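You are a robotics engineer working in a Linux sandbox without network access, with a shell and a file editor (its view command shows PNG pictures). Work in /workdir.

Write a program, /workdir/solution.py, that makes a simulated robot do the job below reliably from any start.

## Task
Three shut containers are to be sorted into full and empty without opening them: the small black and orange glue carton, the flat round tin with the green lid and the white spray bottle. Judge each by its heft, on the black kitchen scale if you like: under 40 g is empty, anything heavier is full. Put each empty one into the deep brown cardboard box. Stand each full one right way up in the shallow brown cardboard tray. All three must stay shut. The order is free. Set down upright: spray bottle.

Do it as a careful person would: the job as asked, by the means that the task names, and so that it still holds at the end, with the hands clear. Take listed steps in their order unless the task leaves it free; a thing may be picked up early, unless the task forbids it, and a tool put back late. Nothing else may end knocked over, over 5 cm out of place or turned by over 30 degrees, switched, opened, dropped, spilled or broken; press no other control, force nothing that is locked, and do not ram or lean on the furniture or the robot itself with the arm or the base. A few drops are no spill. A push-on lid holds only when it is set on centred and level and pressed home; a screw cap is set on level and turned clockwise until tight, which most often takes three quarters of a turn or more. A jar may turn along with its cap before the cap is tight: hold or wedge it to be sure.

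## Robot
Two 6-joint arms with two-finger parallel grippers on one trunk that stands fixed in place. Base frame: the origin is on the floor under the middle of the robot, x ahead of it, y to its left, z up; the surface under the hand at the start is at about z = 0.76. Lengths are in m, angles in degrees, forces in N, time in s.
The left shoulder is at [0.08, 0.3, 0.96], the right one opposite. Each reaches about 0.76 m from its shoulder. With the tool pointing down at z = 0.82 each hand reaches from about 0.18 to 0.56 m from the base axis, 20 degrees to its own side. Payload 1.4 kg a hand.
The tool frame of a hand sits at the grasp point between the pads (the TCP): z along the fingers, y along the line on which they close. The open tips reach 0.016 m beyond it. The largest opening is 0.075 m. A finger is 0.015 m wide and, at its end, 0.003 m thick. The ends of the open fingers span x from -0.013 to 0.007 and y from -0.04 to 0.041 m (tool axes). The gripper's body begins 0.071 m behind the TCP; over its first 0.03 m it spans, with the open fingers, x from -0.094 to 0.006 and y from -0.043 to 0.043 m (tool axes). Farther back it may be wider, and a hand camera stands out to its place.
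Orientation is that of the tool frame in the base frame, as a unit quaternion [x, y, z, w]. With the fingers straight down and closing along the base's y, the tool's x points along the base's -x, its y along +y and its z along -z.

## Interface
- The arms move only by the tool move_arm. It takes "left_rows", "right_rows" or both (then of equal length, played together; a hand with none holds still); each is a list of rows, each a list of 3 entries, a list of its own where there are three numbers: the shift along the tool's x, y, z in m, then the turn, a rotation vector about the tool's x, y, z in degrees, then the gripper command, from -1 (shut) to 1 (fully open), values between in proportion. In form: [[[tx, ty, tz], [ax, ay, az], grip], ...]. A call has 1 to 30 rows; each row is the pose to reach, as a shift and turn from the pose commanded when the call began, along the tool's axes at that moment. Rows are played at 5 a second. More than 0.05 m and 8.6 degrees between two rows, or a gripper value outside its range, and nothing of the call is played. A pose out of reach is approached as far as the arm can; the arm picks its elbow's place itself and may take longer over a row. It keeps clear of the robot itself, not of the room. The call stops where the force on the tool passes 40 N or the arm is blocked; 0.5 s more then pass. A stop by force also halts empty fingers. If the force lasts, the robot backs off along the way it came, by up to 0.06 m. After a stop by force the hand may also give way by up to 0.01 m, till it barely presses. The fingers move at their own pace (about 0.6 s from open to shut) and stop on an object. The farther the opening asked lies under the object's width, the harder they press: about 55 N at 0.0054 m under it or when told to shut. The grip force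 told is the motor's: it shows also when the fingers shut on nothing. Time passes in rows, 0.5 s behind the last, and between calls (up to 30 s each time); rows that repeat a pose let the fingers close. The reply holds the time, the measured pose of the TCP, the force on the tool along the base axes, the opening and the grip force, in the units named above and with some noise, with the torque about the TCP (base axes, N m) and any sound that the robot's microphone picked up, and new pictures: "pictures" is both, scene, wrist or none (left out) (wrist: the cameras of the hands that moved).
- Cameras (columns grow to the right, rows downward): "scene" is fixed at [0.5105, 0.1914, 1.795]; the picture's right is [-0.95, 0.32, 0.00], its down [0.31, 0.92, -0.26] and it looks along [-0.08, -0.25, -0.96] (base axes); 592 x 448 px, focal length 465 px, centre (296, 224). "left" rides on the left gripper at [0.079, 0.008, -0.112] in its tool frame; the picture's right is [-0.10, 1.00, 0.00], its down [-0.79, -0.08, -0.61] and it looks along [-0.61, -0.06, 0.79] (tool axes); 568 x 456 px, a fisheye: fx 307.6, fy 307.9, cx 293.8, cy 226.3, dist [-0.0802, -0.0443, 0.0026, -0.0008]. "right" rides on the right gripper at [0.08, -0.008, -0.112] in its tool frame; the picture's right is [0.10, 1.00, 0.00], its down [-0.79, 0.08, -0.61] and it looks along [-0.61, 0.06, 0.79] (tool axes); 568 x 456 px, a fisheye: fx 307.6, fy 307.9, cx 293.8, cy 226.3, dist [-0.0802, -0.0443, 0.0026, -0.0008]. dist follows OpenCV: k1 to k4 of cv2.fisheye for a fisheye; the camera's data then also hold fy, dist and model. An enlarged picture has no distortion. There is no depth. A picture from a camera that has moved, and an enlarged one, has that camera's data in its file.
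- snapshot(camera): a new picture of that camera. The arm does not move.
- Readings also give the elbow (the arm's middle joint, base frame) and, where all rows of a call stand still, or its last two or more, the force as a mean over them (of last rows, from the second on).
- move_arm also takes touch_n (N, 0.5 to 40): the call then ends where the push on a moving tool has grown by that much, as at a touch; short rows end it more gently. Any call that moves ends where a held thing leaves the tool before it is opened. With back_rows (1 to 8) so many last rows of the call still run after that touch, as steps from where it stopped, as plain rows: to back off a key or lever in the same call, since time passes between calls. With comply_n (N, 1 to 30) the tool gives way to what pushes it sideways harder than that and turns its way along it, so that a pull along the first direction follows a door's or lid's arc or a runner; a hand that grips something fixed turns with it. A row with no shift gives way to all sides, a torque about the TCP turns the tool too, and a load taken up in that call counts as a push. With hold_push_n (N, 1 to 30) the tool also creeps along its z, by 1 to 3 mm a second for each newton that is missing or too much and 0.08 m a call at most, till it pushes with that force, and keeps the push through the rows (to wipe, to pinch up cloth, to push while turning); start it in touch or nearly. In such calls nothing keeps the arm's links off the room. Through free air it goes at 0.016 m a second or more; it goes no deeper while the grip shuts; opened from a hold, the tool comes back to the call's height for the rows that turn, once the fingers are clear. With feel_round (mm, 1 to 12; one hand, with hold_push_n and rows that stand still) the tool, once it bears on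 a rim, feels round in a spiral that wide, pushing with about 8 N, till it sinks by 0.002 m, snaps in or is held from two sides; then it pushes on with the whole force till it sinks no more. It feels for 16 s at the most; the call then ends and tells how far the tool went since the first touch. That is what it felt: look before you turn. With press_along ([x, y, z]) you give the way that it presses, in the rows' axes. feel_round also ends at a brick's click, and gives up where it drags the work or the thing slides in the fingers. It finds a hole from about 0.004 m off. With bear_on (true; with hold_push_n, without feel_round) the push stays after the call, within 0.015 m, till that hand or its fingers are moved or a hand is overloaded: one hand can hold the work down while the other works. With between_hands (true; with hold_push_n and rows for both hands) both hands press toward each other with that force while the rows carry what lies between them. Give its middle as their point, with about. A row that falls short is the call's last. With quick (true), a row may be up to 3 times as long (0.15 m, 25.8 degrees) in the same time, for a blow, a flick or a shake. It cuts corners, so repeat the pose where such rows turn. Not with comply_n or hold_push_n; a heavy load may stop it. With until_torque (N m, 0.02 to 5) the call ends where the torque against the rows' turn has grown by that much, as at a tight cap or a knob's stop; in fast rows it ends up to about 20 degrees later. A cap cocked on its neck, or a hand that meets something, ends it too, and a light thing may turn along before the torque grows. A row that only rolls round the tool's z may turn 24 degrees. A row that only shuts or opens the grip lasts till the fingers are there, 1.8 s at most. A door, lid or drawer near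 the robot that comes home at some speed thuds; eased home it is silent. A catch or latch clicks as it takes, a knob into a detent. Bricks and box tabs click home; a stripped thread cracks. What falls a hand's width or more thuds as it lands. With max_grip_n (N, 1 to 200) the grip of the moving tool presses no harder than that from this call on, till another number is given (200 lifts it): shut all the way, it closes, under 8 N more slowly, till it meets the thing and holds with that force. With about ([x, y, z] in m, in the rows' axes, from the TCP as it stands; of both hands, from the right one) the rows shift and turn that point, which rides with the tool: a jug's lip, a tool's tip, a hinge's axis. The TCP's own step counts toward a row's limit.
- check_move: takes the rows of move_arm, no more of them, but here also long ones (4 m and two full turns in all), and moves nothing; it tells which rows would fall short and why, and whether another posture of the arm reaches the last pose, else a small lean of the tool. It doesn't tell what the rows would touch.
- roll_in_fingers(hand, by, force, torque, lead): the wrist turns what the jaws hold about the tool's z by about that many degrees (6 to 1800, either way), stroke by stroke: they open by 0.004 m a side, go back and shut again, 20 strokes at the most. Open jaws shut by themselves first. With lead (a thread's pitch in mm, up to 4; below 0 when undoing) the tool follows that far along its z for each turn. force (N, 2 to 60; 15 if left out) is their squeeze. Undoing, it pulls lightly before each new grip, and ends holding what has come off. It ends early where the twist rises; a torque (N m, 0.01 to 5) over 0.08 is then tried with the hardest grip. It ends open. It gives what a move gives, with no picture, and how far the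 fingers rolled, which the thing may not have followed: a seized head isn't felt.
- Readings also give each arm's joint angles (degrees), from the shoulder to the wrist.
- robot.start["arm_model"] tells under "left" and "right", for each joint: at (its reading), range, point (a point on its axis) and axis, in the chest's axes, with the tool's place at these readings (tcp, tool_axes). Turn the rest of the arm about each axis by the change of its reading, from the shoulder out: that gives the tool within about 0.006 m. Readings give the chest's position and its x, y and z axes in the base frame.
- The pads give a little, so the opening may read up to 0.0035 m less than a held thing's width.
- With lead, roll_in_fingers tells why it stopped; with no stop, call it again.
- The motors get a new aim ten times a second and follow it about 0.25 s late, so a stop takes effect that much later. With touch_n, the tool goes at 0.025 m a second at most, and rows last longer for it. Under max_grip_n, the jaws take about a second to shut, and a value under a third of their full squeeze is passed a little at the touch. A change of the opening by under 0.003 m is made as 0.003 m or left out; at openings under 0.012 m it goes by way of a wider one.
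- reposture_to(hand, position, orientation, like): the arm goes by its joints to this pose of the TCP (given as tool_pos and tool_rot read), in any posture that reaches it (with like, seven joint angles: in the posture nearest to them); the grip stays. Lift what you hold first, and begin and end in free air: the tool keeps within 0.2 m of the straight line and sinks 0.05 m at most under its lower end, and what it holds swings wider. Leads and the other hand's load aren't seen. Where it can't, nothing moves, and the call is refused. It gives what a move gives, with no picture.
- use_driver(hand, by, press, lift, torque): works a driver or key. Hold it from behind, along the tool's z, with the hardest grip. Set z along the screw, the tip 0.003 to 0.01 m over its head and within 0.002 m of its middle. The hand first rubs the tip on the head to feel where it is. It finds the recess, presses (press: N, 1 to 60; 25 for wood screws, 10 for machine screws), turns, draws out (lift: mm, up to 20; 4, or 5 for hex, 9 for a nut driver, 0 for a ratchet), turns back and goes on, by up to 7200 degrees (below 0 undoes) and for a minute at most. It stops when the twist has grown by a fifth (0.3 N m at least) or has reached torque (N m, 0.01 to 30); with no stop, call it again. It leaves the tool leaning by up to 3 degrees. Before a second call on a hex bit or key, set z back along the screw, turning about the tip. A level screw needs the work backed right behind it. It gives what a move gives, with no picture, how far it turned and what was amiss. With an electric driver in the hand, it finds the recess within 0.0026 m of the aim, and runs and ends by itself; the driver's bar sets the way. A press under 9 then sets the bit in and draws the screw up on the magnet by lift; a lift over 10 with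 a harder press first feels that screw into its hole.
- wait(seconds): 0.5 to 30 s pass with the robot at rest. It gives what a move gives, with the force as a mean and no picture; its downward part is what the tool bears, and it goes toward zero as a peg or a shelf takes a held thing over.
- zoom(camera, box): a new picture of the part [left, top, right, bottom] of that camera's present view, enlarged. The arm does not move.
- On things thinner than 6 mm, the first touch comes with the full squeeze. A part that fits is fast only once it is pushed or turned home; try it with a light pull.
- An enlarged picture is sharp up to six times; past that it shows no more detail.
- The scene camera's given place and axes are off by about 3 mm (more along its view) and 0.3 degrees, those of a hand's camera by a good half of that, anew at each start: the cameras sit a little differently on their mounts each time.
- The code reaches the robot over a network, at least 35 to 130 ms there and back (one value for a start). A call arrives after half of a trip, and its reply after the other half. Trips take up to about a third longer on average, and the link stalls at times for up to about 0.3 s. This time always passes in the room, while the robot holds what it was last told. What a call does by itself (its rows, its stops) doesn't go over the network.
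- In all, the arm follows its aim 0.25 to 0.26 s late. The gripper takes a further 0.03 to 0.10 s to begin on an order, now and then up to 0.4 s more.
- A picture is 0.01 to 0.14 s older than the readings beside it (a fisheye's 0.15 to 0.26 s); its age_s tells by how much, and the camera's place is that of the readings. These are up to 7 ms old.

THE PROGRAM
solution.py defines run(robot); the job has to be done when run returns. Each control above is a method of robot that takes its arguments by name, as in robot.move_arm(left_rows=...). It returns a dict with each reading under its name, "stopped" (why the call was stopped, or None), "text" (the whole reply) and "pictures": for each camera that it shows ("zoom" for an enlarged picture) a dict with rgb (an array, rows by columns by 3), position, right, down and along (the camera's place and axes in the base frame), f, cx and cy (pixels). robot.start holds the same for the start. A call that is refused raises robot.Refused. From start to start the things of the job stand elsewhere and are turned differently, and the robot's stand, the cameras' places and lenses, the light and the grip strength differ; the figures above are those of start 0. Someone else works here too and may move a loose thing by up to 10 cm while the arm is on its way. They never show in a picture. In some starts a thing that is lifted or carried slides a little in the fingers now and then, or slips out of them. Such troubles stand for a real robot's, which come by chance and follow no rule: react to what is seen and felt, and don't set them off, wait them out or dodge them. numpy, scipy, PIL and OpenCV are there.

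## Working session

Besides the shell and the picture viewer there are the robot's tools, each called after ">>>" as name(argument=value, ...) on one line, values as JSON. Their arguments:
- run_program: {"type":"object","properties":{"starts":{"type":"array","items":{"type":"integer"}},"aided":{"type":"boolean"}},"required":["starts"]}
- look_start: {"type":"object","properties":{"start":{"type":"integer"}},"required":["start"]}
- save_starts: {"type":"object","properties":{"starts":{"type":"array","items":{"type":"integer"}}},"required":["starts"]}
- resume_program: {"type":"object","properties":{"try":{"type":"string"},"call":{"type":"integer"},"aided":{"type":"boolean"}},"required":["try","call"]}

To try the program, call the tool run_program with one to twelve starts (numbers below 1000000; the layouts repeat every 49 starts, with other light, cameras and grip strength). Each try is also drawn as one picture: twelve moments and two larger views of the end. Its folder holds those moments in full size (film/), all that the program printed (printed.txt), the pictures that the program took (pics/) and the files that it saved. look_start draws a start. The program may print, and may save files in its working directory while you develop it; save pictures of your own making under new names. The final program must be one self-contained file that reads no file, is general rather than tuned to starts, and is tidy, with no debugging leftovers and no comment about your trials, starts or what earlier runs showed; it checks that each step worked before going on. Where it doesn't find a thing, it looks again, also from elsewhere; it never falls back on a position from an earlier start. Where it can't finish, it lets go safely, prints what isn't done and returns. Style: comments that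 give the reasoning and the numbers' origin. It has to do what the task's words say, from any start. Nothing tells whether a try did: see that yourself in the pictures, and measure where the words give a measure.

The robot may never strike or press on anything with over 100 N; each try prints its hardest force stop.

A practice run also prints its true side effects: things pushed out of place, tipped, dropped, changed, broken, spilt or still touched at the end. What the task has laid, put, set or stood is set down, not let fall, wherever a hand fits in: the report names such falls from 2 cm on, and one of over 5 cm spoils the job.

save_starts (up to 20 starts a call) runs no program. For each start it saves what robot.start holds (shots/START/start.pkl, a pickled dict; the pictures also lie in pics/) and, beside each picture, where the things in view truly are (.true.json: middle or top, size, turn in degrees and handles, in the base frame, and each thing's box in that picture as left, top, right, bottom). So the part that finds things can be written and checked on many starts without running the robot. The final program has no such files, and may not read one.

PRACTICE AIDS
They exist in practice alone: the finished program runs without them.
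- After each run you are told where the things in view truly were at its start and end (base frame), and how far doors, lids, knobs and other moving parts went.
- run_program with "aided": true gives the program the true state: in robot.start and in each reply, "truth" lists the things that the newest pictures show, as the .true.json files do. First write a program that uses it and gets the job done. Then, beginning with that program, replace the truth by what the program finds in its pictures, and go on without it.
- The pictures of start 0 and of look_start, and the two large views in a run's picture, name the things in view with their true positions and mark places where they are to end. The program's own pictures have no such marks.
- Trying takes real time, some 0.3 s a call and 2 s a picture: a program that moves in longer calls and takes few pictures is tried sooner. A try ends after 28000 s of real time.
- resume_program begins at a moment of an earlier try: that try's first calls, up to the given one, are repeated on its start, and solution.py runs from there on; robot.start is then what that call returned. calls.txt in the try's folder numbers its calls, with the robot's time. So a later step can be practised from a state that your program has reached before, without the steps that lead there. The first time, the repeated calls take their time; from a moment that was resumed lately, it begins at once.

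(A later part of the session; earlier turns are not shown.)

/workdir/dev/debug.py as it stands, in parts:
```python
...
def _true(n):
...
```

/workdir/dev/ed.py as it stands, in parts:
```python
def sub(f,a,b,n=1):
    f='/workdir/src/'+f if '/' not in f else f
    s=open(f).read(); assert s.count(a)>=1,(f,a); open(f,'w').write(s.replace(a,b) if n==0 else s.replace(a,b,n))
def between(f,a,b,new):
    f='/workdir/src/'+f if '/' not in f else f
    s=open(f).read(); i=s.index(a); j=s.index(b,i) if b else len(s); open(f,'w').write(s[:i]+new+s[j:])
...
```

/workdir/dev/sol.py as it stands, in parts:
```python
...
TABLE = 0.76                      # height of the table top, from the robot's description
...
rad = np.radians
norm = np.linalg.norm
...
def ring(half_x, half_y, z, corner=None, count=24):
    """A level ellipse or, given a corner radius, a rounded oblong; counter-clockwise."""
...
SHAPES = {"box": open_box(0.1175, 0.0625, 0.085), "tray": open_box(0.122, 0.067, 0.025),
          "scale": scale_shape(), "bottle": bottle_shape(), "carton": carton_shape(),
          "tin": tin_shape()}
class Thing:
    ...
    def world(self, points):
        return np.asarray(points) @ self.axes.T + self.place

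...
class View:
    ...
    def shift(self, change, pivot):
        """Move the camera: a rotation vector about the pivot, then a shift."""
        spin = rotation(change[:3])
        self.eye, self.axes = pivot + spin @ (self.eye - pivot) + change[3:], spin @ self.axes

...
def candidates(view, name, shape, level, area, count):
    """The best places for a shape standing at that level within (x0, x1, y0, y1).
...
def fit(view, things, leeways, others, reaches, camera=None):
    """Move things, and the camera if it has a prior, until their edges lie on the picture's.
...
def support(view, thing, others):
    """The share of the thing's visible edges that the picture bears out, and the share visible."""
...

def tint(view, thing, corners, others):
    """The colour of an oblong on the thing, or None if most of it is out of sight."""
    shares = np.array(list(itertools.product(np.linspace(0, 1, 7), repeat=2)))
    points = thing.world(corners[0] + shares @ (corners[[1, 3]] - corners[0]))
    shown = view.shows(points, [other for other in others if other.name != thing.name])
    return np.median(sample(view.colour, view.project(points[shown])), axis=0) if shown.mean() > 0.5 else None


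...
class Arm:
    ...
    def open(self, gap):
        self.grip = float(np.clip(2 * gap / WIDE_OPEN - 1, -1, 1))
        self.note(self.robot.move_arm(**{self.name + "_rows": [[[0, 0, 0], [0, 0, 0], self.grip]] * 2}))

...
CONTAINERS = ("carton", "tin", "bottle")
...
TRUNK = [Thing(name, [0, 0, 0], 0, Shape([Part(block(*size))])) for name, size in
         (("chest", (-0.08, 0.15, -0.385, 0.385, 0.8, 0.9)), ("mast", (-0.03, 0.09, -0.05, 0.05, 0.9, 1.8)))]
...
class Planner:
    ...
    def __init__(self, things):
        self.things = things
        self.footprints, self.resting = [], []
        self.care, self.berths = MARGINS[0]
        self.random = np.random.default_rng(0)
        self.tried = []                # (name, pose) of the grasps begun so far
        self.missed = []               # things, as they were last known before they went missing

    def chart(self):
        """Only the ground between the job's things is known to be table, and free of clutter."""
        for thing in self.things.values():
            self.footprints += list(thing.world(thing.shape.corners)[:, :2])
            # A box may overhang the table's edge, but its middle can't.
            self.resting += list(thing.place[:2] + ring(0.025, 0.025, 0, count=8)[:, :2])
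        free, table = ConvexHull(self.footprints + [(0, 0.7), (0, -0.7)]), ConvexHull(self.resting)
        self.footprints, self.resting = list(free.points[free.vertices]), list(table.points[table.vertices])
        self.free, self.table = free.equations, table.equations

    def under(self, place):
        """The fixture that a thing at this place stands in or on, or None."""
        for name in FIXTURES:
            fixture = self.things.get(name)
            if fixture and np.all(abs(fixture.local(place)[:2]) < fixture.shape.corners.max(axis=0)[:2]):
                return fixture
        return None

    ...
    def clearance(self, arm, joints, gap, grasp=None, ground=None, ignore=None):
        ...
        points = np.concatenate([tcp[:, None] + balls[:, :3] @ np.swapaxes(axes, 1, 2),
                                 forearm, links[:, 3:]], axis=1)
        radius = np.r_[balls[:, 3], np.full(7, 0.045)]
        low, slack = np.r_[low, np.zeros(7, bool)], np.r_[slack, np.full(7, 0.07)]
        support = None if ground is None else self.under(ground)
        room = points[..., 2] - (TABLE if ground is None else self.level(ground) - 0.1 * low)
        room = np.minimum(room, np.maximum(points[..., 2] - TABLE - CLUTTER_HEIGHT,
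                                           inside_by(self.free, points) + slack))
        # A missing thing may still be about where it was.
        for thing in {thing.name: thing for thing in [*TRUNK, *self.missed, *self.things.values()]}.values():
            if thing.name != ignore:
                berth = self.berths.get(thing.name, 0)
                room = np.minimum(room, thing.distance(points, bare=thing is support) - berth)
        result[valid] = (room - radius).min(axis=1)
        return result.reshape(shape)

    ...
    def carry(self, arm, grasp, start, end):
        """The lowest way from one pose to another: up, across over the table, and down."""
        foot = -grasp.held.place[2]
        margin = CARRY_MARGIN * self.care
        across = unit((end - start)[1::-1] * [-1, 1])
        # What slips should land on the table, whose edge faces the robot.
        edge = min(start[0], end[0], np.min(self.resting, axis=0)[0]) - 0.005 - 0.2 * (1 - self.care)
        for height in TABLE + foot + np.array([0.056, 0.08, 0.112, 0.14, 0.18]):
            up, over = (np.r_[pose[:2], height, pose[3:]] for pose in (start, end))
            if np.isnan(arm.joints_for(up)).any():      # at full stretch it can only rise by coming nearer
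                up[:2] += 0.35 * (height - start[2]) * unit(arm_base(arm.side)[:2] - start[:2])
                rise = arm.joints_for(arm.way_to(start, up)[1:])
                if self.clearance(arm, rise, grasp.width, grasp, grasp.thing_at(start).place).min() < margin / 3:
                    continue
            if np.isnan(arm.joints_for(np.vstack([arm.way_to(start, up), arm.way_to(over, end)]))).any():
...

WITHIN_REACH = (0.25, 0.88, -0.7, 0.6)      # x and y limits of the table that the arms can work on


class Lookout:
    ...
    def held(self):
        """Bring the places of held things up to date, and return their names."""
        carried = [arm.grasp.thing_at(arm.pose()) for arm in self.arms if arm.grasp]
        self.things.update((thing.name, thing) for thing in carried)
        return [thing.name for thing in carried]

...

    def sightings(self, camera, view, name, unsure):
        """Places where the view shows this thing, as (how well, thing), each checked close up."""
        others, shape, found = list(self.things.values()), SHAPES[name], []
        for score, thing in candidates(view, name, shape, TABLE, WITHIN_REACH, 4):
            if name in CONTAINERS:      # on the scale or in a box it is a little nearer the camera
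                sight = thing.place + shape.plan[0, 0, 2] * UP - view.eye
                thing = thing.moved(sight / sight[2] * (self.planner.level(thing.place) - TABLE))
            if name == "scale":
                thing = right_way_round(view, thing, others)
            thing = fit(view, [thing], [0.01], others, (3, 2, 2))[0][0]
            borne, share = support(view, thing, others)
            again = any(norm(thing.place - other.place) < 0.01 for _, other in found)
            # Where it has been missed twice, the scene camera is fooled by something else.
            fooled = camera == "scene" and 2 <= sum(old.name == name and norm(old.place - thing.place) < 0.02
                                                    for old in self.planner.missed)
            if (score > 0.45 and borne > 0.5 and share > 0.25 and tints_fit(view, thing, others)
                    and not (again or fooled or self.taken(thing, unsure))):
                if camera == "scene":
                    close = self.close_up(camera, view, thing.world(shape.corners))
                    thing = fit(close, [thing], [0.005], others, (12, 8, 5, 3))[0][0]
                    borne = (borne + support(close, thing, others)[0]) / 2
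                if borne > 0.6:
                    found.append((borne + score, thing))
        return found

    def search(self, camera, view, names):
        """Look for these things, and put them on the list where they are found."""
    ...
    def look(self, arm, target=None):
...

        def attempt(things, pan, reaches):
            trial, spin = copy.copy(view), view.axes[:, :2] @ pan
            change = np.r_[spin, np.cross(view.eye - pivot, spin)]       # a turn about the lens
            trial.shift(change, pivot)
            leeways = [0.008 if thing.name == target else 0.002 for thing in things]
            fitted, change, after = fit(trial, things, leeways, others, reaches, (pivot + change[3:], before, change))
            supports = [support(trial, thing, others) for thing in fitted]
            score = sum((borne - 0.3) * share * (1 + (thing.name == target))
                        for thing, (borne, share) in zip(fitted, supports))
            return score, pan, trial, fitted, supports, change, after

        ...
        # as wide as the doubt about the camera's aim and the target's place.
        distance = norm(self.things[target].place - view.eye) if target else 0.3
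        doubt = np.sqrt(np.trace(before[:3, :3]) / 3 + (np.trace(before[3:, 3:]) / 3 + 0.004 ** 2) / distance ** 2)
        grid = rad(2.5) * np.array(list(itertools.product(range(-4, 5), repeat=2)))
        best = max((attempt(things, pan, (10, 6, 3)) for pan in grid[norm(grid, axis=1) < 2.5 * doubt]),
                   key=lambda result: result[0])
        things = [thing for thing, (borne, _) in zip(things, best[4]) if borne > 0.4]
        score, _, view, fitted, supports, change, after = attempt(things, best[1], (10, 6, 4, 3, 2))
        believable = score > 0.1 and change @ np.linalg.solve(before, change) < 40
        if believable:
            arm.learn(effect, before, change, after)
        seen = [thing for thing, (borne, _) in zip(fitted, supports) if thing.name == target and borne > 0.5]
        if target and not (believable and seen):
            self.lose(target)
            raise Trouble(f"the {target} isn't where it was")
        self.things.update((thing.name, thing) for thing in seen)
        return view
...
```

```bash
cd /workdir && cat src/30_arm.py; cat dev/debug.py; cat dev/ed.py; cat dev/build.sh
```

```text
# ---------------------------------------------------------------------------------------------
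# The arms. A "pose" is (x, y, z, heading, tilt) of the TCP: the fingers close along a level
# line and point down, leaning by the tilt towards the heading. A carried thing stays upright
# as long as the tilt stays the same.
# ---------------------------------------------------------------------------------------------

SIDES = {"left": 1, "right": -1}
# Link sizes, read off robot.start["arm_model"]. Of its seven joint angles the third never moves.
MOVING_JOINTS = [0, 1, 3, 4, 5, 6]
UPPER_ARM, FOREARM, WRIST_LINK = 0.264, np.array([0.245, 0, 0.06]), 0.074
WRIST_TO_TCP = np.array([0.044, 0, 0.1663])
# The joints' ranges, less room for the allowances below and for keeping off stretched postures.
JOINT_LOW, JOINT_HIGH = rad([-100, -60, 23, -76, 15, -113]), rad([100, 110, 168, 85, 165, 113])
RESERVE = rad(3)                   # of that room, what a move may use up once it is under way
# Measured by holding a load and by approaching one pose from both sides.
STIFFNESS = np.array([80, 80, 80, 10, 10, 10.0])                   # N m per radian
FLEX = 0.0006                      # m per N by which a loaded hand hangs lower than it is read
STICTION = rad([0.2, 0.65, 0.5, 0.5, 0.35, 0.3])
PARKED = rad([-55, -20, 60, 70, 90, 0])       # swung outwards and up, out of the scene camera's way
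WIDE_OPEN = 0.075
LENS = np.array([0.08, 0, -0.112])            # the hand's camera in the tool frame
BALL = unit([way for way in itertools.product((-1, 0, 1), repeat=3) if any(way)])
# How wrong the readings may be (standard deviations): joint offsets, the tool's turn and shift,
# the base's shift, and last a turn and a shift that hold only near the present posture.
ERROR_SIZES = np.r_[rad([1, 1, 1, 2, 2, 2]), rad([2] * 3), [0.008] * 3, [0.01] * 3,
                    rad([0.4] * 3), [0.002] * 3]


class Trouble(Exception):
    """A step did not go as planned; the job goes on from a fresh look."""


def arm_base(side):
    return np.array([0.06, 0.3 * side, 0.96])


def forward(side, joints):
    """TCP, tool axes, and points along the arm (shoulder, elbow, forearm's end, wrist, its motor)."""
    q = np.moveaxis(joints, -1, 0)
    plane = turn(2, -side * q[0])
    shoulder = arm_base(side) + 0.02 * plane[..., 0]
    elbow = shoulder + UPPER_ARM * (plane @ turn(1, q[1]))[..., 2]
    forearm = plane @ turn(1, q[1] + q[2] - np.pi / 2)
    knuckle, link = elbow + forearm @ FOREARM, forearm @ turn(1, q[3])
    wrist = knuckle + WRIST_LINK * link[..., 0]
    axes = link @ turn(2, side * (q[4] - np.pi / 2)) @ turn(0, -side * q[5]) @ turn(1, np.pi / 2)
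    points = np.stack([shoulder, elbow, knuckle, wrist, wrist + 0.045 * link[..., 2]], axis=-2)
    return wrist + axes @ WRIST_TO_TCP, axes, points


def inverse(side, tcp, axes):
    """Joint angles for TCP places and tool axes, elbow up.

    Where the arm is up to a centimetre too short it reaches as far as it can; beyond that, NaN.
    """
    wrist = tcp - axes @ WRIST_TO_TCP - arm_base(side)
    swing = np.arctan2(wrist[..., 1], wrist[..., 0])
    local = turn(2, -swing) @ axes
    yaw = np.arcsin(local[..., 1, 2].clip(-1, 1))
    pitch = np.arctan2(-local[..., 2, 2], local[..., 0, 2])
    rest = turn(2, -yaw) @ turn(1, -pitch) @ local
    out = np.hypot(wrist[..., 0], wrist[..., 1]) - 0.02 - WRIST_LINK * np.cos(pitch)
    up = wrist[..., 2] + WRIST_LINK * np.sin(pitch)
    fore = norm(FOREARM)
    cosine = (out ** 2 + up ** 2 - UPPER_ARM ** 2 - fore ** 2) / (2 * UPPER_ARM * fore)
    bend = np.where(np.hypot(out, up) < UPPER_ARM + fore + 0.01, np.arccos(cosine.clip(-1, 0.99)), np.nan)
    shoulder = np.arctan2(out, up) - np.arctan2(fore * np.sin(bend), UPPER_ARM + fore * np.cos(bend))
    elbow = bend + np.arctan2(FOREARM[2], FOREARM[0])
    return np.stack([-side * swing, shoulder, elbow, pitch - shoulder - elbow + np.pi / 2,
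                     np.pi / 2 + side * yaw, -side * np.arctan2(rest[..., 2, 1], rest[..., 1, 1])], axis=-1)


def pose_axes(poses):
    return turn(2, poses[..., 3]) @ turn(1, np.pi - poses[..., 4])


def raised(poses, by):
    return poses + np.multiply.outer(by, [0, 0, 1, 0, 0])


def finger_outline(gap):
    """Corners of both fingers in the tool frame: three-cornered plates that thicken to the root."""
    levels = [(0.016, -0.013, 0.003), (0, -0.027, 0.008), (-0.025, -0.05, 0.015), (-0.05, -0.095, 0.028)]
    return [np.array([(x, side * (gap / 2 + y), z) for z, back, thick in levels
                      for x in (0.007, back) for y in (0, thick)]) for side in (1, -1)]


@functools.cache
def hand_balls(gap):
    """The hand as balls (x, y, z, radius) in the tool frame, sized from pictures of it."""
    balls = []
    for z, back, thick in [(0.0145, -0.013, 0.003), (0.007, -0.021, 0.006), (-0.002, -0.029, 0.009),
                           (-0.013, -0.039, 0.012), (-0.026, -0.051, 0.016), (-0.042, -0.08, 0.026)]:
        r = thick / 2
        for x in np.linspace(0.007 - r, back + r, 2 + int((0.007 - back) / (0.005 + thick))):
            balls += [(x, side * (gap / 2 + r), z, r) for side in (1, -1)]
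    balls += [(x, y, -0.066, 0.012) for x in np.linspace(-0.084, -0.004, 6)
              for y in np.linspace(-0.036, 0.036, 5)]                                   # racks
    balls += [(x, y, -0.093, 0.022) for x in (-0.074, -0.044, -0.014) for y in (-0.022, 0, 0.022)]
    balls += [(-0.044, 0, z, 0.035) for z in (-0.12, -0.145)]                           # wrist
    balls += [(x, 0, -0.125, 0.012) for x in (0.01, 0.03, 0.05)] + [(0.085, 0, -0.12, 0.026)]  # camera
    return np.array(balls)


class Arm:
    """One arm: its readings, what is known of their errors, and moves that allow for soft joints."""

    def __init__(self, robot, name):
        self.robot, self.name, self.side = robot, name, SIDES[name]
        self.errors, self.doubt = np.zeros(21), np.diag(ERROR_SIZES ** 2)
        self.looked_from = None        # joints at the last look with the hand's camera
        self.grasp = None              # how it holds a thing, if it does
        self.way_out = None            # a pose to back off to, while the hand is at a thing
        self.load = 0.0                # the weight that the commands allow for
        self.trim = np.zeros(6)        # and what they add to that, learnt on the way
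        self.grip = 1.0
        self.note(robot.start)
        self.command, self.lead = self.joints, np.zeros(6)

    def note(self, reply):
        self.joints = rad(np.array(reply[self.name + "_joint angles"])[MOVING_JOINTS])
        self.tcp = np.array(reply[self.name + "_tool_pos"])
        self.axes = Rotation.from_quat(reply[self.name + "_tool_rot"]).as_matrix()
        self.gap = reply[self.name + "_finger_gap"]
        exact = inverse(self.side, self.tcp, self.axes)     # the pose is read finer than the angles
        if np.all(abs(exact - self.joints) < rad(0.3)):
            self.joints = exact

    def truly(self, joints, errors=None):
        """Where the TCP, the tool's axes and the arm really are at these readings."""
        e = self.errors if errors is None else errors
        tcp, axes, points = forward(self.side, joints + e[:6])
        shift = e[12:15] + e[18:] - FLEX * self.load * UP
        return tcp + axes @ e[9:12] + shift, axes @ rotation(e[6:9] + e[15:18]), points + shift

    def joints_for(self, poses, slack=0.0):
        """The readings at which the hand really is in these poses; NaN where it can't be."""
        e, slack = self.errors, max(slack, RESERVE if self.grasp else 0.0)
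        axes = pose_axes(poses) @ rotation(e[6:9] + e[15:18]).T
        shift = e[12:15] + e[18:] - FLEX * self.load * UP
        joints = inverse(self.side, poses[..., :3] - shift - axes @ e[9:12], axes) - e[:6]
        within = np.all((joints > JOINT_LOW - slack) & (joints < JOINT_HIGH + slack), axis=-1, keepdims=True)
        return np.where(within, joints, np.nan)

    def pose(self):
        tcp, axes, _ = self.truly(self.joints)
        heading = np.arctan2(-axes[0, 1], axes[1, 1])
        return np.r_[tcp, heading, np.arctan2(axes[:, 2] @ turn(2, heading)[:, 0], -axes[2, 2])]

    def bodies(self, whole):
        """Corners of the convex pieces that cover the hand in pictures, or the `whole` arm."""
        tcp, axes, links = self.truly(self.joints)
        pieces = [*finger_outline(self.gap), block(-0.097, 0.009, -0.048, 0.048, -0.1, -0.056)]
        pieces = [tcp + (corners + 0.003 * unit(corners - corners.mean(axis=0))) @ axes.T for corners in pieces]
        if whole:
            rods = [(*links[k:k + 2], 0.055) for k in range(4)]
            rods += [(links[3], tcp + axes @ [-0.044, 0, -0.09], 0.05),
                     (tcp + axes @ [0, 0, -0.125], tcp + axes @ [0.09, 0, -0.12], 0.026)]
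            pieces += [np.vstack([a + radius * BALL, b + radius * BALL]) for a, b, radius in rods]
        return pieces

    def expect(self):
        """Before a look: how the errors act on the hand's pose here, and that pose's covariance."""
        if self.looked_from is not None:
            # The local errors fade over some 30 degrees of joint travel.
            kept = np.exp(-norm(self.joints - self.looked_from) / rad(30))
            fade = np.r_[np.ones(15), np.full(6, kept)]
            self.errors = self.errors * fade
            self.doubt = self.doubt * np.outer(fade, fade) + np.diag((1 - fade ** 2) * ERROR_SIZES ** 2)
        self.looked_from = self.joints
        tcp, axes, _ = self.truly(self.joints)
        nudged = [self.truly(self.joints, self.errors + nudge) for nudge in np.eye(21) * 1e-5]
        effect = np.array([np.r_[rotation_vector(a @ axes.T), p - tcp] for p, a, _ in nudged]).T / 1e-5
        return effect, effect @ self.doubt @ effect.T

    def learn(self, effect, before, change, after):
        """Kalman update: a look has moved the hand's pose by `change` and shrunk its covariance."""
        gain = self.doubt @ effect.T @ np.linalg.inv(before)
        self.errors = self.errors + gain @ change
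        self.doubt = self.doubt - gain @ (before - after) @ gain.T

    def sag(self, joints):
        """How far each joint gives under one newton hanging from the TCP."""
        height = forward(self.side, joints)[0][..., 2]
        lever = np.stack([forward(self.side, joints + nudge)[0][..., 2] - height
                          for nudge in np.eye(6) * 1e-5], axis=-1) / 1e-5
        return -lever / STIFFNESS

    def check(self, reply):
        """Note what a move has led to, and raise Trouble if it was stopped or the thing is gone."""
        self.note(reply)
        stopped = reply["stopped"] or ""
        # That stop halts the fingers too, so then their opening doesn't show the loss.
        slipped = self.holds() and (self.gap < self.grasp.width / 2 or "left the tool" in stopped)
        if slipped:
            self.grasp.slipped = True
        if slipped or stopped:
            self.bear(0.0 if slipped else self.load)
            self.anchor(self.joints - self.load * self.sag(self.joints))      # a stop changes the command
            raise Trouble(f"the {self.grasp.held.name} has slipped out" if slipped
                          else f"the {self.name} arm was {stopped}")

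    def holds(self):
        return self.grasp is not None and not self.grasp.slipped

    def bear(self, load):
        self.load, self.trim = load, np.zeros(6)

    def play(self, commands, strides):
        """Command a path in joint space at so many metres a row, starting and ending softly."""
        commands = np.vstack([self.command, commands])
        tcp, axes, _ = forward(self.side, commands)
        turned = norm(rotation_vector(axes[1:] @ np.swapaxes(axes[:-1], 1, 2)), axis=1)
        # 3.3 radians to the metre keep a 4 cm stride under the limit of 8.6 degrees a row.
        steps = np.maximum(norm(np.diff(tcp, axis=0), axis=1), turned / 3.3)
        way = np.r_[0, np.cumsum(steps / strides + 1e-9)]
        count = int(way[-1]) + 3
        pace = np.minimum(1, np.minimum(np.arange(1, count + 1), np.arange(count, 0, -1)) / 2.9)
        marks = np.r_[np.cumsum(pace) / pace.sum() * way[-1], way[-1]]
        stations = np.stack([np.interp(marks, way, angles) for angles in commands.T], axis=1)
        for part in np.array_split(stations, -(-len(stations) // 30)):
            origin, frame, _ = forward(self.side, self.command)
            tcp, axes, _ = forward(self.side, part)
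            rows = [[shift.tolist(), np.degrees(spin).tolist(), self.grip]
                    for shift, spin in zip((tcp - origin) @ frame, rotation_vector(frame.T @ axes))]
            reply = self.robot.move_arm(**{self.name + "_rows": rows})
            self.command = part[-1]
            self.check(reply)

    def creep(self, joints, learning=0.5):
        """One short step with a heavy thing in hand; what it misses by is made up in the next.

        Under 7 N the hand hangs some 8 cm and 15 degrees below its command. move_arm takes such a
        lag for a blockage and then lets the load sink, so these steps go by the joints instead.
        """
        friction = STICTION * (1 + 0.07 * self.load)          # it grows by half under 7 N
        self.lead = friction * np.clip((joints - self.joints) / rad(0.3), -1, 1)
        self.check(self.anchor(joints + self.lead + self.trim - self.load * self.sag(joints)))
        self.trim = self.trim + learning * (joints - self.joints)

    def follow(self, path, strides, trim=0.0):
        """Follow a joint path, leading each joint by its stiction."""
        path = np.atleast_2d(path)
        if np.isnan(path).any():
            raise Trouble(f"the {self.name} arm can't reach along its way")
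        if self.load:
            for joints in path:
                self.creep(joints)
                if norm(forward(self.side, joints)[0] - self.tcp) > 0.03:
                    self.bear(self.load)
                    raise Trouble(f"the {self.grasp.held.name} has met something")
        else:
            leans = [np.zeros(6)]
            for move in np.diff(np.vstack([self.joints, path]), axis=0):
                leans.append(np.clip(leans[-1] + move / rad(0.2), -1, 1))
            self.lead = STICTION * leans[-1]
            self.play(path + STICTION * leans[1:] + trim, strides)

    def heft(self):
        """The weight that hangs from the hand, judged by how far the joints have given way."""
        sag, given = self.sag(self.joints) / STICTION, (self.joints - self.command + self.lead) / STICTION
        return sag @ given / (sag @ sag)

    def relax(self):
        """Hand the load over to what it stands on, by drawing the command back to where the hand is."""
        steps = np.linspace(self.command, self.joints, 2 + int(self.load / 2))[1:]
        self.bear(0.0)
        for joints in steps:
            self.check(self.anchor(joints))

    def way_to(self, start, end):
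        """Poses on the straight line; the heading turns by way of the arm's own direction."""
        ends = np.array([start, end])
        share = np.linspace(0, 1, 2 + int(max(norm(end[:3] - start[:3]) / 0.012,
                                              abs(wrap(end[3] - start[3])) / 0.1)))
        poses = start + np.outer(share, end - start)
        bearing = np.arctan2(*(poses[:, :2] - arm_base(self.side)[:2]).T[::-1])
        poses[:, 3] = bearing + np.interp(share, [0, 1], wrap(ends[:, 3] - bearing[[0, -1]]))
        return poses

    def go(self, pose, stride, within=None, tries=3):
        """Go straight to a pose and, if asked, correct until the TCP is that near. Returns the miss."""
        path = self.joints_for(self.way_to(self.pose(), pose)[1:], RESERVE)
        self.follow(path, stride)
        trim = 0.0
        for _ in range(tries if within else 0):
            if norm(self.pose()[:3] - pose[:3]) < within:
                break
            trim = trim + 0.5 * (path[-1] - self.joints)
            self.follow(path[-1], stride, trim)
        return self.pose()[:3] - pose[:3]

    def open(self, gap):
        self.grip = float(np.clip(2 * gap / WIDE_OPEN - 1, -1, 1))
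        self.note(self.robot.move_arm(**{self.name + "_rows": [[[0, 0, 0], [0, 0, 0], self.grip]] * 2}))

    def shut(self, force):
        self.grip = -1.0
        self.note(self.robot.move_arm(**{self.name + "_rows": [[[0, 0, 0], [0, 0, 0], -1]] * 4},
                                      max_grip_n=force))

    def anchor(self, joints):
        """Give an absolute command; the relative rows after it then count from a known pose."""
        tcp, axes, _ = forward(self.side, joints)
        reply = self.robot.reposture_to(hand=self.name, position=tcp.tolist(),
                                        orientation=Rotation.from_matrix(axes).as_quat().tolist(),
                                        like=np.insert(np.degrees(joints), 2, 0).tolist())
        self.note(reply)
        self.command = joints
        return reply



# ===== development wrapper =====
import time as _time, pickle as _pickle, traceback as _tb
np.set_printoptions(precision=1, suppress=True, linewidth=220)
_LOG = open('log.txt', 'w'); _S = {'t': 0, 'n': 0, 'truth': {}, 'pic': 0, 'cpu': _time.process_time()}
_print = print
def log(*a): _print(f"[{_S['n']:3d} {_S['t']:5.1f} c{_time.process_time()-_S['cpu']:3.0f}]", *a, file=_LOG, flush=True)
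def print(*a): log('PRINT', *a)
_NAMES = {'box': 'packing box', 'tray': 'box lid', 'scale': 'kitchen scale', 'bottle': 'spray bottle', 'carton': 'glue box', 'tin': 'tin lid'}
def _true(n):
    t = _S['truth'].get(_NAMES[n])
    if not t: return None
    yaw = rad(t['yaw']); p = np.array([*t['centre'][:2], t['foot_top_z'][0]])
    if n == 'carton': p = p + turn(2, yaw) @ [.007, 0, 0]
    if n == 'bottle': p = p + turn(2, yaw) @ [.003, 0, 0]
    if n == 'scale': yaw += np.pi / 2
    if n == 'tin': p[2] -= .009; yaw = 0
    return Thing(n, p, yaw)
def _desc(t):
    s = f"{t.name}{t.place*1000}@{np.degrees(wrap(t.yaw)):.0f}"; T = _true(t.name)
    if T is not None:
        per = t.shape.period or 1e9
        s += f" err{(t.place-T.place)*1000}@{np.degrees(wrap((t.yaw-T.yaw)*2*np.pi/per)*per/2/np.pi)*(per<9):.0f}"
    return s
class _Robot:
    def __init__(s, r):
        s.r = r; s.start = r.start; s.Refused = r.Refused
        for t in r.start.get('truth') or []: _S['truth'][t['name']] = t
    def __getattr__(s, k):
        f = getattr(s.r, k)
        def g(**kw):
            rep = f(**kw); _S['n'] += 1; _S['t'] = rep.get('time_s', _S['t'])
            if k == 'snapshot':
                for t in rep.get('truth') or []: _S['truth'][t['name']] = t
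            if rep.get('stopped'): log('STOPPED', rep['stopped'])
            for line in rep['text'].split('\n'):
                if 'sound' in line.lower() or 'heard' in line.lower(): log('SOUND', line)
            return rep
        return g
def _wrap(cls, name, after=None, before=None):
    f = getattr(cls, name)
    def g(*a, **k):
        if before: before(*a, **k)
        r = f(*a, **k)
        if after: after(r, *a, **k)
        return r
    setattr(cls, name, g)
def _P(p): return np.r_[p[:3] * 1000, np.degrees(wrap(p[3:]))]
def _draw(view, things, tag):
    im = cv2.resize(np.ascontiguousarray(view.rgb[..., ::-1]), None, fx=1.5, fy=1.5, interpolation=cv2.INTER_CUBIC)
    m = cv2.resize(view.usable, im.shape[1::-1]) < .5; im[m] = im[m] * 0.6 + np.array([60, 0, 0])
    for t in things:
        for u in view.project(visible_edges(view, t, things)[0][:, 0]): cv2.circle(im, (int(u[0] * 1.5), int(u[1] * 1.5)), 1, (255, 0, 255), -1)
    cv2.imwrite(f"o{_S['n']:03d}_{tag}.jpg", im)
def _after_view(v, s, camera, box=None):
    if not box: _S['view'] = v
_wrap(Lookout, 'view', _after_view)
def _after_survey(r, s):
    v = _S['view']; O = list(s.things.values()); _draw(v, O, 'scene')
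    log('survey', ' '.join('%s:%.2f/%.2f' % (t.name, *support(v, t, O)) for t in O))
    for t in O:
        if _S.get('last' + t.name) is not t: log('     ', _desc(t)); _S['last' + t.name] = t
_wrap(Lookout, 'survey', _after_survey)
_wrap(Lookout, 'sightings', lambda r, s, cam, v, n, *a: log('   sightings', cam, n, [(round(float(b), 2), (t.place[:2] * 1000).round().tolist()) for b, t in r]))
_wrap(Lookout, 'lose', None, lambda s, n: log('LOSE', n))
_look = Lookout.look
def _look2(s, arm, target=None):
    p0 = arm.pose(); t0 = s.things.get(target); O0 = list(s.things.values())
    try: v = _look(s, arm, target)
    except Trouble: _draw(_S['view'], O0, 'fail' + arm.name); raise
    O = list(s.things.values()); _draw(v, O, arm.name)
    log('look', arm.name, target, 'dpose', _P(arm.pose() - p0), 'dthing', t0 and (s.things[target].place - t0.place)[:2] * 1000,
        ' '.join('%s:%.2f/%.2f' % (t.name, *u) for t in O if (u := support(v, t, O))[1] > .1), _desc(s.things[target]) if target else '')
    return v
Lookout.look = _look2
_wrap(Lookout, 'read_scale', lambda r, *a: log('read', r))
_wrap(Arm, 'go', lambda r, s, pose, *a, **k: log('   go', s.name, _P(pose), 'miss', _P(s.pose() - pose), 'load %.1f heft %.1f gap %.1f' % (s.load, s.heft(), s.gap * 1000)))
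def _creep(r, s, q, learning=.5):
    t = s.grasp.thing_at(s.pose()); p, a, _ = forward(s.side, q)
    log('      creep', (t.place - [0, 0, TABLE]) * 1000, 'miss', (s.tcp - p) * 1000, np.degrees(s.joints - q)[1:4], 'load %.1f heft %.1f gap %.1f' % (s.load, s.heft(), s.gap * 1000))
_wrap(Arm, 'creep', _creep)
_wrap(Job, 'lower', lambda r, *a: log('LOWERED %.1f' % (r * 1000)))
_wrap(Arm, 'shut', lambda r, s, f: log('   shut gap %.1f' % (s.gap * 1000), _P(s.pose())))
_wrap(Job, 'take', None, lambda s, arm, g: log('TAKE', arm.name, g.taken.name, _P(g.pose), 'gap', g.gap, 'cost %.1f' % g.cost, 'care', s.planner.care, "".join(s.planner.berths) or "-", 'skew %.0f' % np.degrees(wrap(g.pose[3] - g.taken.yaw))))
_wrap(Job, 'plan_delivery', lambda r, s, arm, goals: log('DELIVER', r[0], _P(r[1]), 'height %.0f' % (1000 * (r[2][0, 2] - r[1][2])), 'care', s.planner.care, "".join(s.planner.berths) or "-"))
_wrap(Job, 'set_down', None, lambda s, arm, pose: log('SETDOWN', _P(pose), 'at', _P(arm.pose())))
_wrap(Job, 'look_around', None, lambda s: log('LOOKAROUND', [n for n in SHAPES if n not in s.things]))
def _dump(s):
    _pickle.dump(({n: (t.place, t.yaw) for n, t in s.things.items()}, [a.errors for a in s.arms], s.planner.footprints, s.planner.resting,
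                  {n: [s.next_goal(n)] * (n in s.undone()) for n in CONTAINERS}), open(f"s{_S['n']:03d}.pkl", 'wb'))
_wrap(Job, 'move_next', None, _dump)
_run = run
def run(robot):
    try: _run(_Robot(robot))
    except Exception: log(_tb.format_exc()); _print('CRASH', _tb.format_exc()[-300:])
    log('END'); _print('calls', _S['n'], 'time', _S['t'], 'cpu %.0f' % (_time.process_time() - _S['cpu']))
def sub(f,a,b,n=1):
    f='/workdir/src/'+f if '/' not in f else f
    s=open(f).read(); assert s.count(a)>=1,(f,a); open(f,'w').write(s.replace(a,b) if n==0 else s.replace(a,b,n))
def between(f,a,b,new):
    f='/workdir/src/'+f if '/' not in f else f
    s=open(f).read(); i=s.index(a); j=s.index(b,i) if b else len(s); open(f,'w').write(s[:i]+new+s[j:])
H,S,V,D,A,P,L,J='00_head.py 10_shapes.py 20_vision.py 25_display.py 30_arm.py 40_plan.py 45_lookout.py 50_job.py'.split()
cd /workdir; cat src/[0-9]*.py > dev/sol.py
if [ "$1" = dbg ]; then cat dev/sol.py dev/debug.py > solution.py; fi
if [ "$1" = final ]; then cp dev/sol.py solution.py; fi
python3 -m py_compile dev/sol.py
```

```bash
cd /workdir && rm -rf src_ctx6_backup && cp -r src src_ctx6_backup && cd dev && cat > e1.py <<'EOF'
from ed import *
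# --- where to search
between(L, '    def sightings(self, camera', '            if name in CONTAINERS:      # on the scale', '''    def area(self, name):
        """Where to search. Past an arm that carries something, a far-off likeness is not trusted."""
        last = self.planner.last_known().get(name)
        if last is None or not (name in self.things or self.held()):
            return WITHIN_REACH
        return np.repeat(last.place[:2], 2) + MOVED_AT_MOST * np.array([-1, 1, -1, 1])

    def sightings(self, camera, view, name, unsure):
        """Places where the view shows this thing, as (how well, thing), each checked close up."""
        others, shape, found = list(self.things.values()), SHAPES[name], []
        to_beat = max(0.5, support(view, self.things[name], others)[0] if name in self.things else 0)
        for score, thing in candidates(view, name, shape, TABLE, self.area(name), 4):
''')
sub(L, 'if (score > 0.45 and borne > 0.5 and share', 'if (score > 0.45 and borne > to_beat and share')
sub(L, '''that the arms can work on
''', '''that the arms can work on
MOVED_AT_MOST = 0.12                        # the other worker's 10 cm, and a margin
''')
sub(P, '''        self.footprints, self.resting = [], []
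''', '''        self.first_seen = {}
''')
between(P, '    def chart(self):', '    def under(self, place):', '''    def last_known(self):
        return {thing.name: thing for thing in [*self.missed, *self.things.values()]}

    def chart(self):
        """Only the ground between the job's things is known to be table, and free of clutter."""
        self.first_seen = self.things | self.first_seen
        things = [*self.first_seen.values(), *self.last_known().values()]
        footprints = np.vstack([thing.world(thing.shape.corners)[:, :2] for thing in things])
        self.free = ConvexHull(np.vstack([footprints, (0, 0.7), (0, -0.7)])).equations
        # A box may overhang the table's edge, but its middle can't.
        self.resting = np.vstack([thing.place + ring(0.025, 0.025, 0, count=8) for thing in things])[:, :2]
        self.table = ConvexHull(self.resting).equations

''')
sub(P, '''        # A missing thing may still be about where it was.
        for thing in {thing.name: thing for thing in [*TRUNK, *self.missed, *self.things.values()]}.values():
''', '''        for thing in [*TRUNK, *self.last_known().values()]:      # what is missing may still be there
''')
sub(P, 'np.min(self.resting, axis=0)[0])', 'self.resting[:, 0].min())')
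# --- register as a function of its own
between(L, '        def attempt(things, pan, reaches):', '        believable = score', '''        leeways = [0.008 if thing.name == target else 0.002 for thing in things]
        score, view, fitted, supports, change, after = register(view, things, leeways, others, pivot, before, target)
''')
sub(V, 'def tint(view, thing', '''def register(view, things, leeways, others, pivot, before, target):
    def attempt(things, pan, reaches):
        trial, spin = copy.copy(view), view.axes[:, :2] @ pan
        change = np.r_[spin, np.cross(view.eye - pivot, spin)]       # a turn about the lens
        trial.shift(change, pivot)
        leeways = [0.008 if thing.name == target else 0.002 for thing in things]
        fitted, change, after = fit(trial, things, leeways, others, reaches, (pivot + change[3:], before, change))
        supports = [support(trial, thing, others) for thing in fitted]
        score = sum((borne - 0.3) * share * (1 + (thing.name == target))
                    for thing, (borne, share) in zip(fitted, supports))
        return score, pan, trial, fitted, supports, change, after

    distance = norm(next(t for t in things if t.name == target).place - view.eye) if target else 0.3
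    doubt = np.sqrt(np.trace(before[:3, :3]) / 3 + (np.trace(before[3:, 3:]) / 3 + 0.004 ** 2) / distance ** 2)
    grid = rad(2.5) * np.array(list(itertools.product(range(-4, 5), repeat=2)))
    best = max((attempt(things, pan, (10, 6, 3)) for pan in grid[norm(grid, axis=1) < 2.5 * doubt]),
               key=lambda result: result[0])
    things = [thing for thing, (borne, _) in zip(things, best[4]) if borne > 0.4]
    score, _, view, fitted, supports, change, after = attempt(things, best[1], (10, 6, 4, 3, 2))
    return score, view, fitted, supports, change, after


def tint(view, thing''')
s=open('debug.py').read()
s=s.replace("s.planner.footprints, s.planner.resting,","None, s.planner.resting,")
s=s.replace("_run = run\n", '''_register = register
def register(view, things, leeways, others, pivot, before, target, *a):
    ok, jpg = cv2.imencode('.png', view.rgb)
    T = lambda t: (t.name, t.place, t.yaw, t.shape is not SHAPES[t.name])
    _pickle.dump(dict(png=jpg, eye=view.eye, axes=view.axes, focal=view.focal, centre=view.centre, dist=view.fisheye, usable=np.packbits(view.usable > .5),
                      things=[t.name for t in things], others=[T(t) for t in others], pivot=pivot, before=before, target=target,
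                      truth={n: T(t) for n in SHAPES if (t := _true(n)) is not None}), open(f"L{_S['n']:03d}.pkl", 'wb'))
    return _register(view, things, leeways, others, pivot, before, target, *a)
_run = run
''')
open('debug.py','w').write(s)
EOF
python3 e1.py && cd .. && sh dev/build.sh dbg && grep -n "footprints\|resting" dev/*.py | grep -v "^dev/sol.py\|^dev/e1" | head
```

```text
dev/debug.py:90:    _pickle.dump(({n: (t.place, t.yaw) for n, t in s.things.items()}, [a.errors for a in s.arms], None, s.planner.resting,
dev/p1.py:28:        if not plan: out.append('STUCK '+str([(n,todo[n][0]) for n in left])); import pickle; pickle.dump(({n:(t.place,t.yaw) for n,t in TT.items()},[a.errors for a in arms],P.footprints,P.resting,todo),open(f'/tmp/stuck_{i}_{seed}.pkl','wb')); break
dev/p5.py:8:    P=Planner(TT); P.footprints,P.resting=fp,rs; P.chart(); return TT,arms,P,todo
dev/p8.py:13:    cv2.polylines(im,[px(np.array(P.footprints))],True,(255,255,0),1)
```

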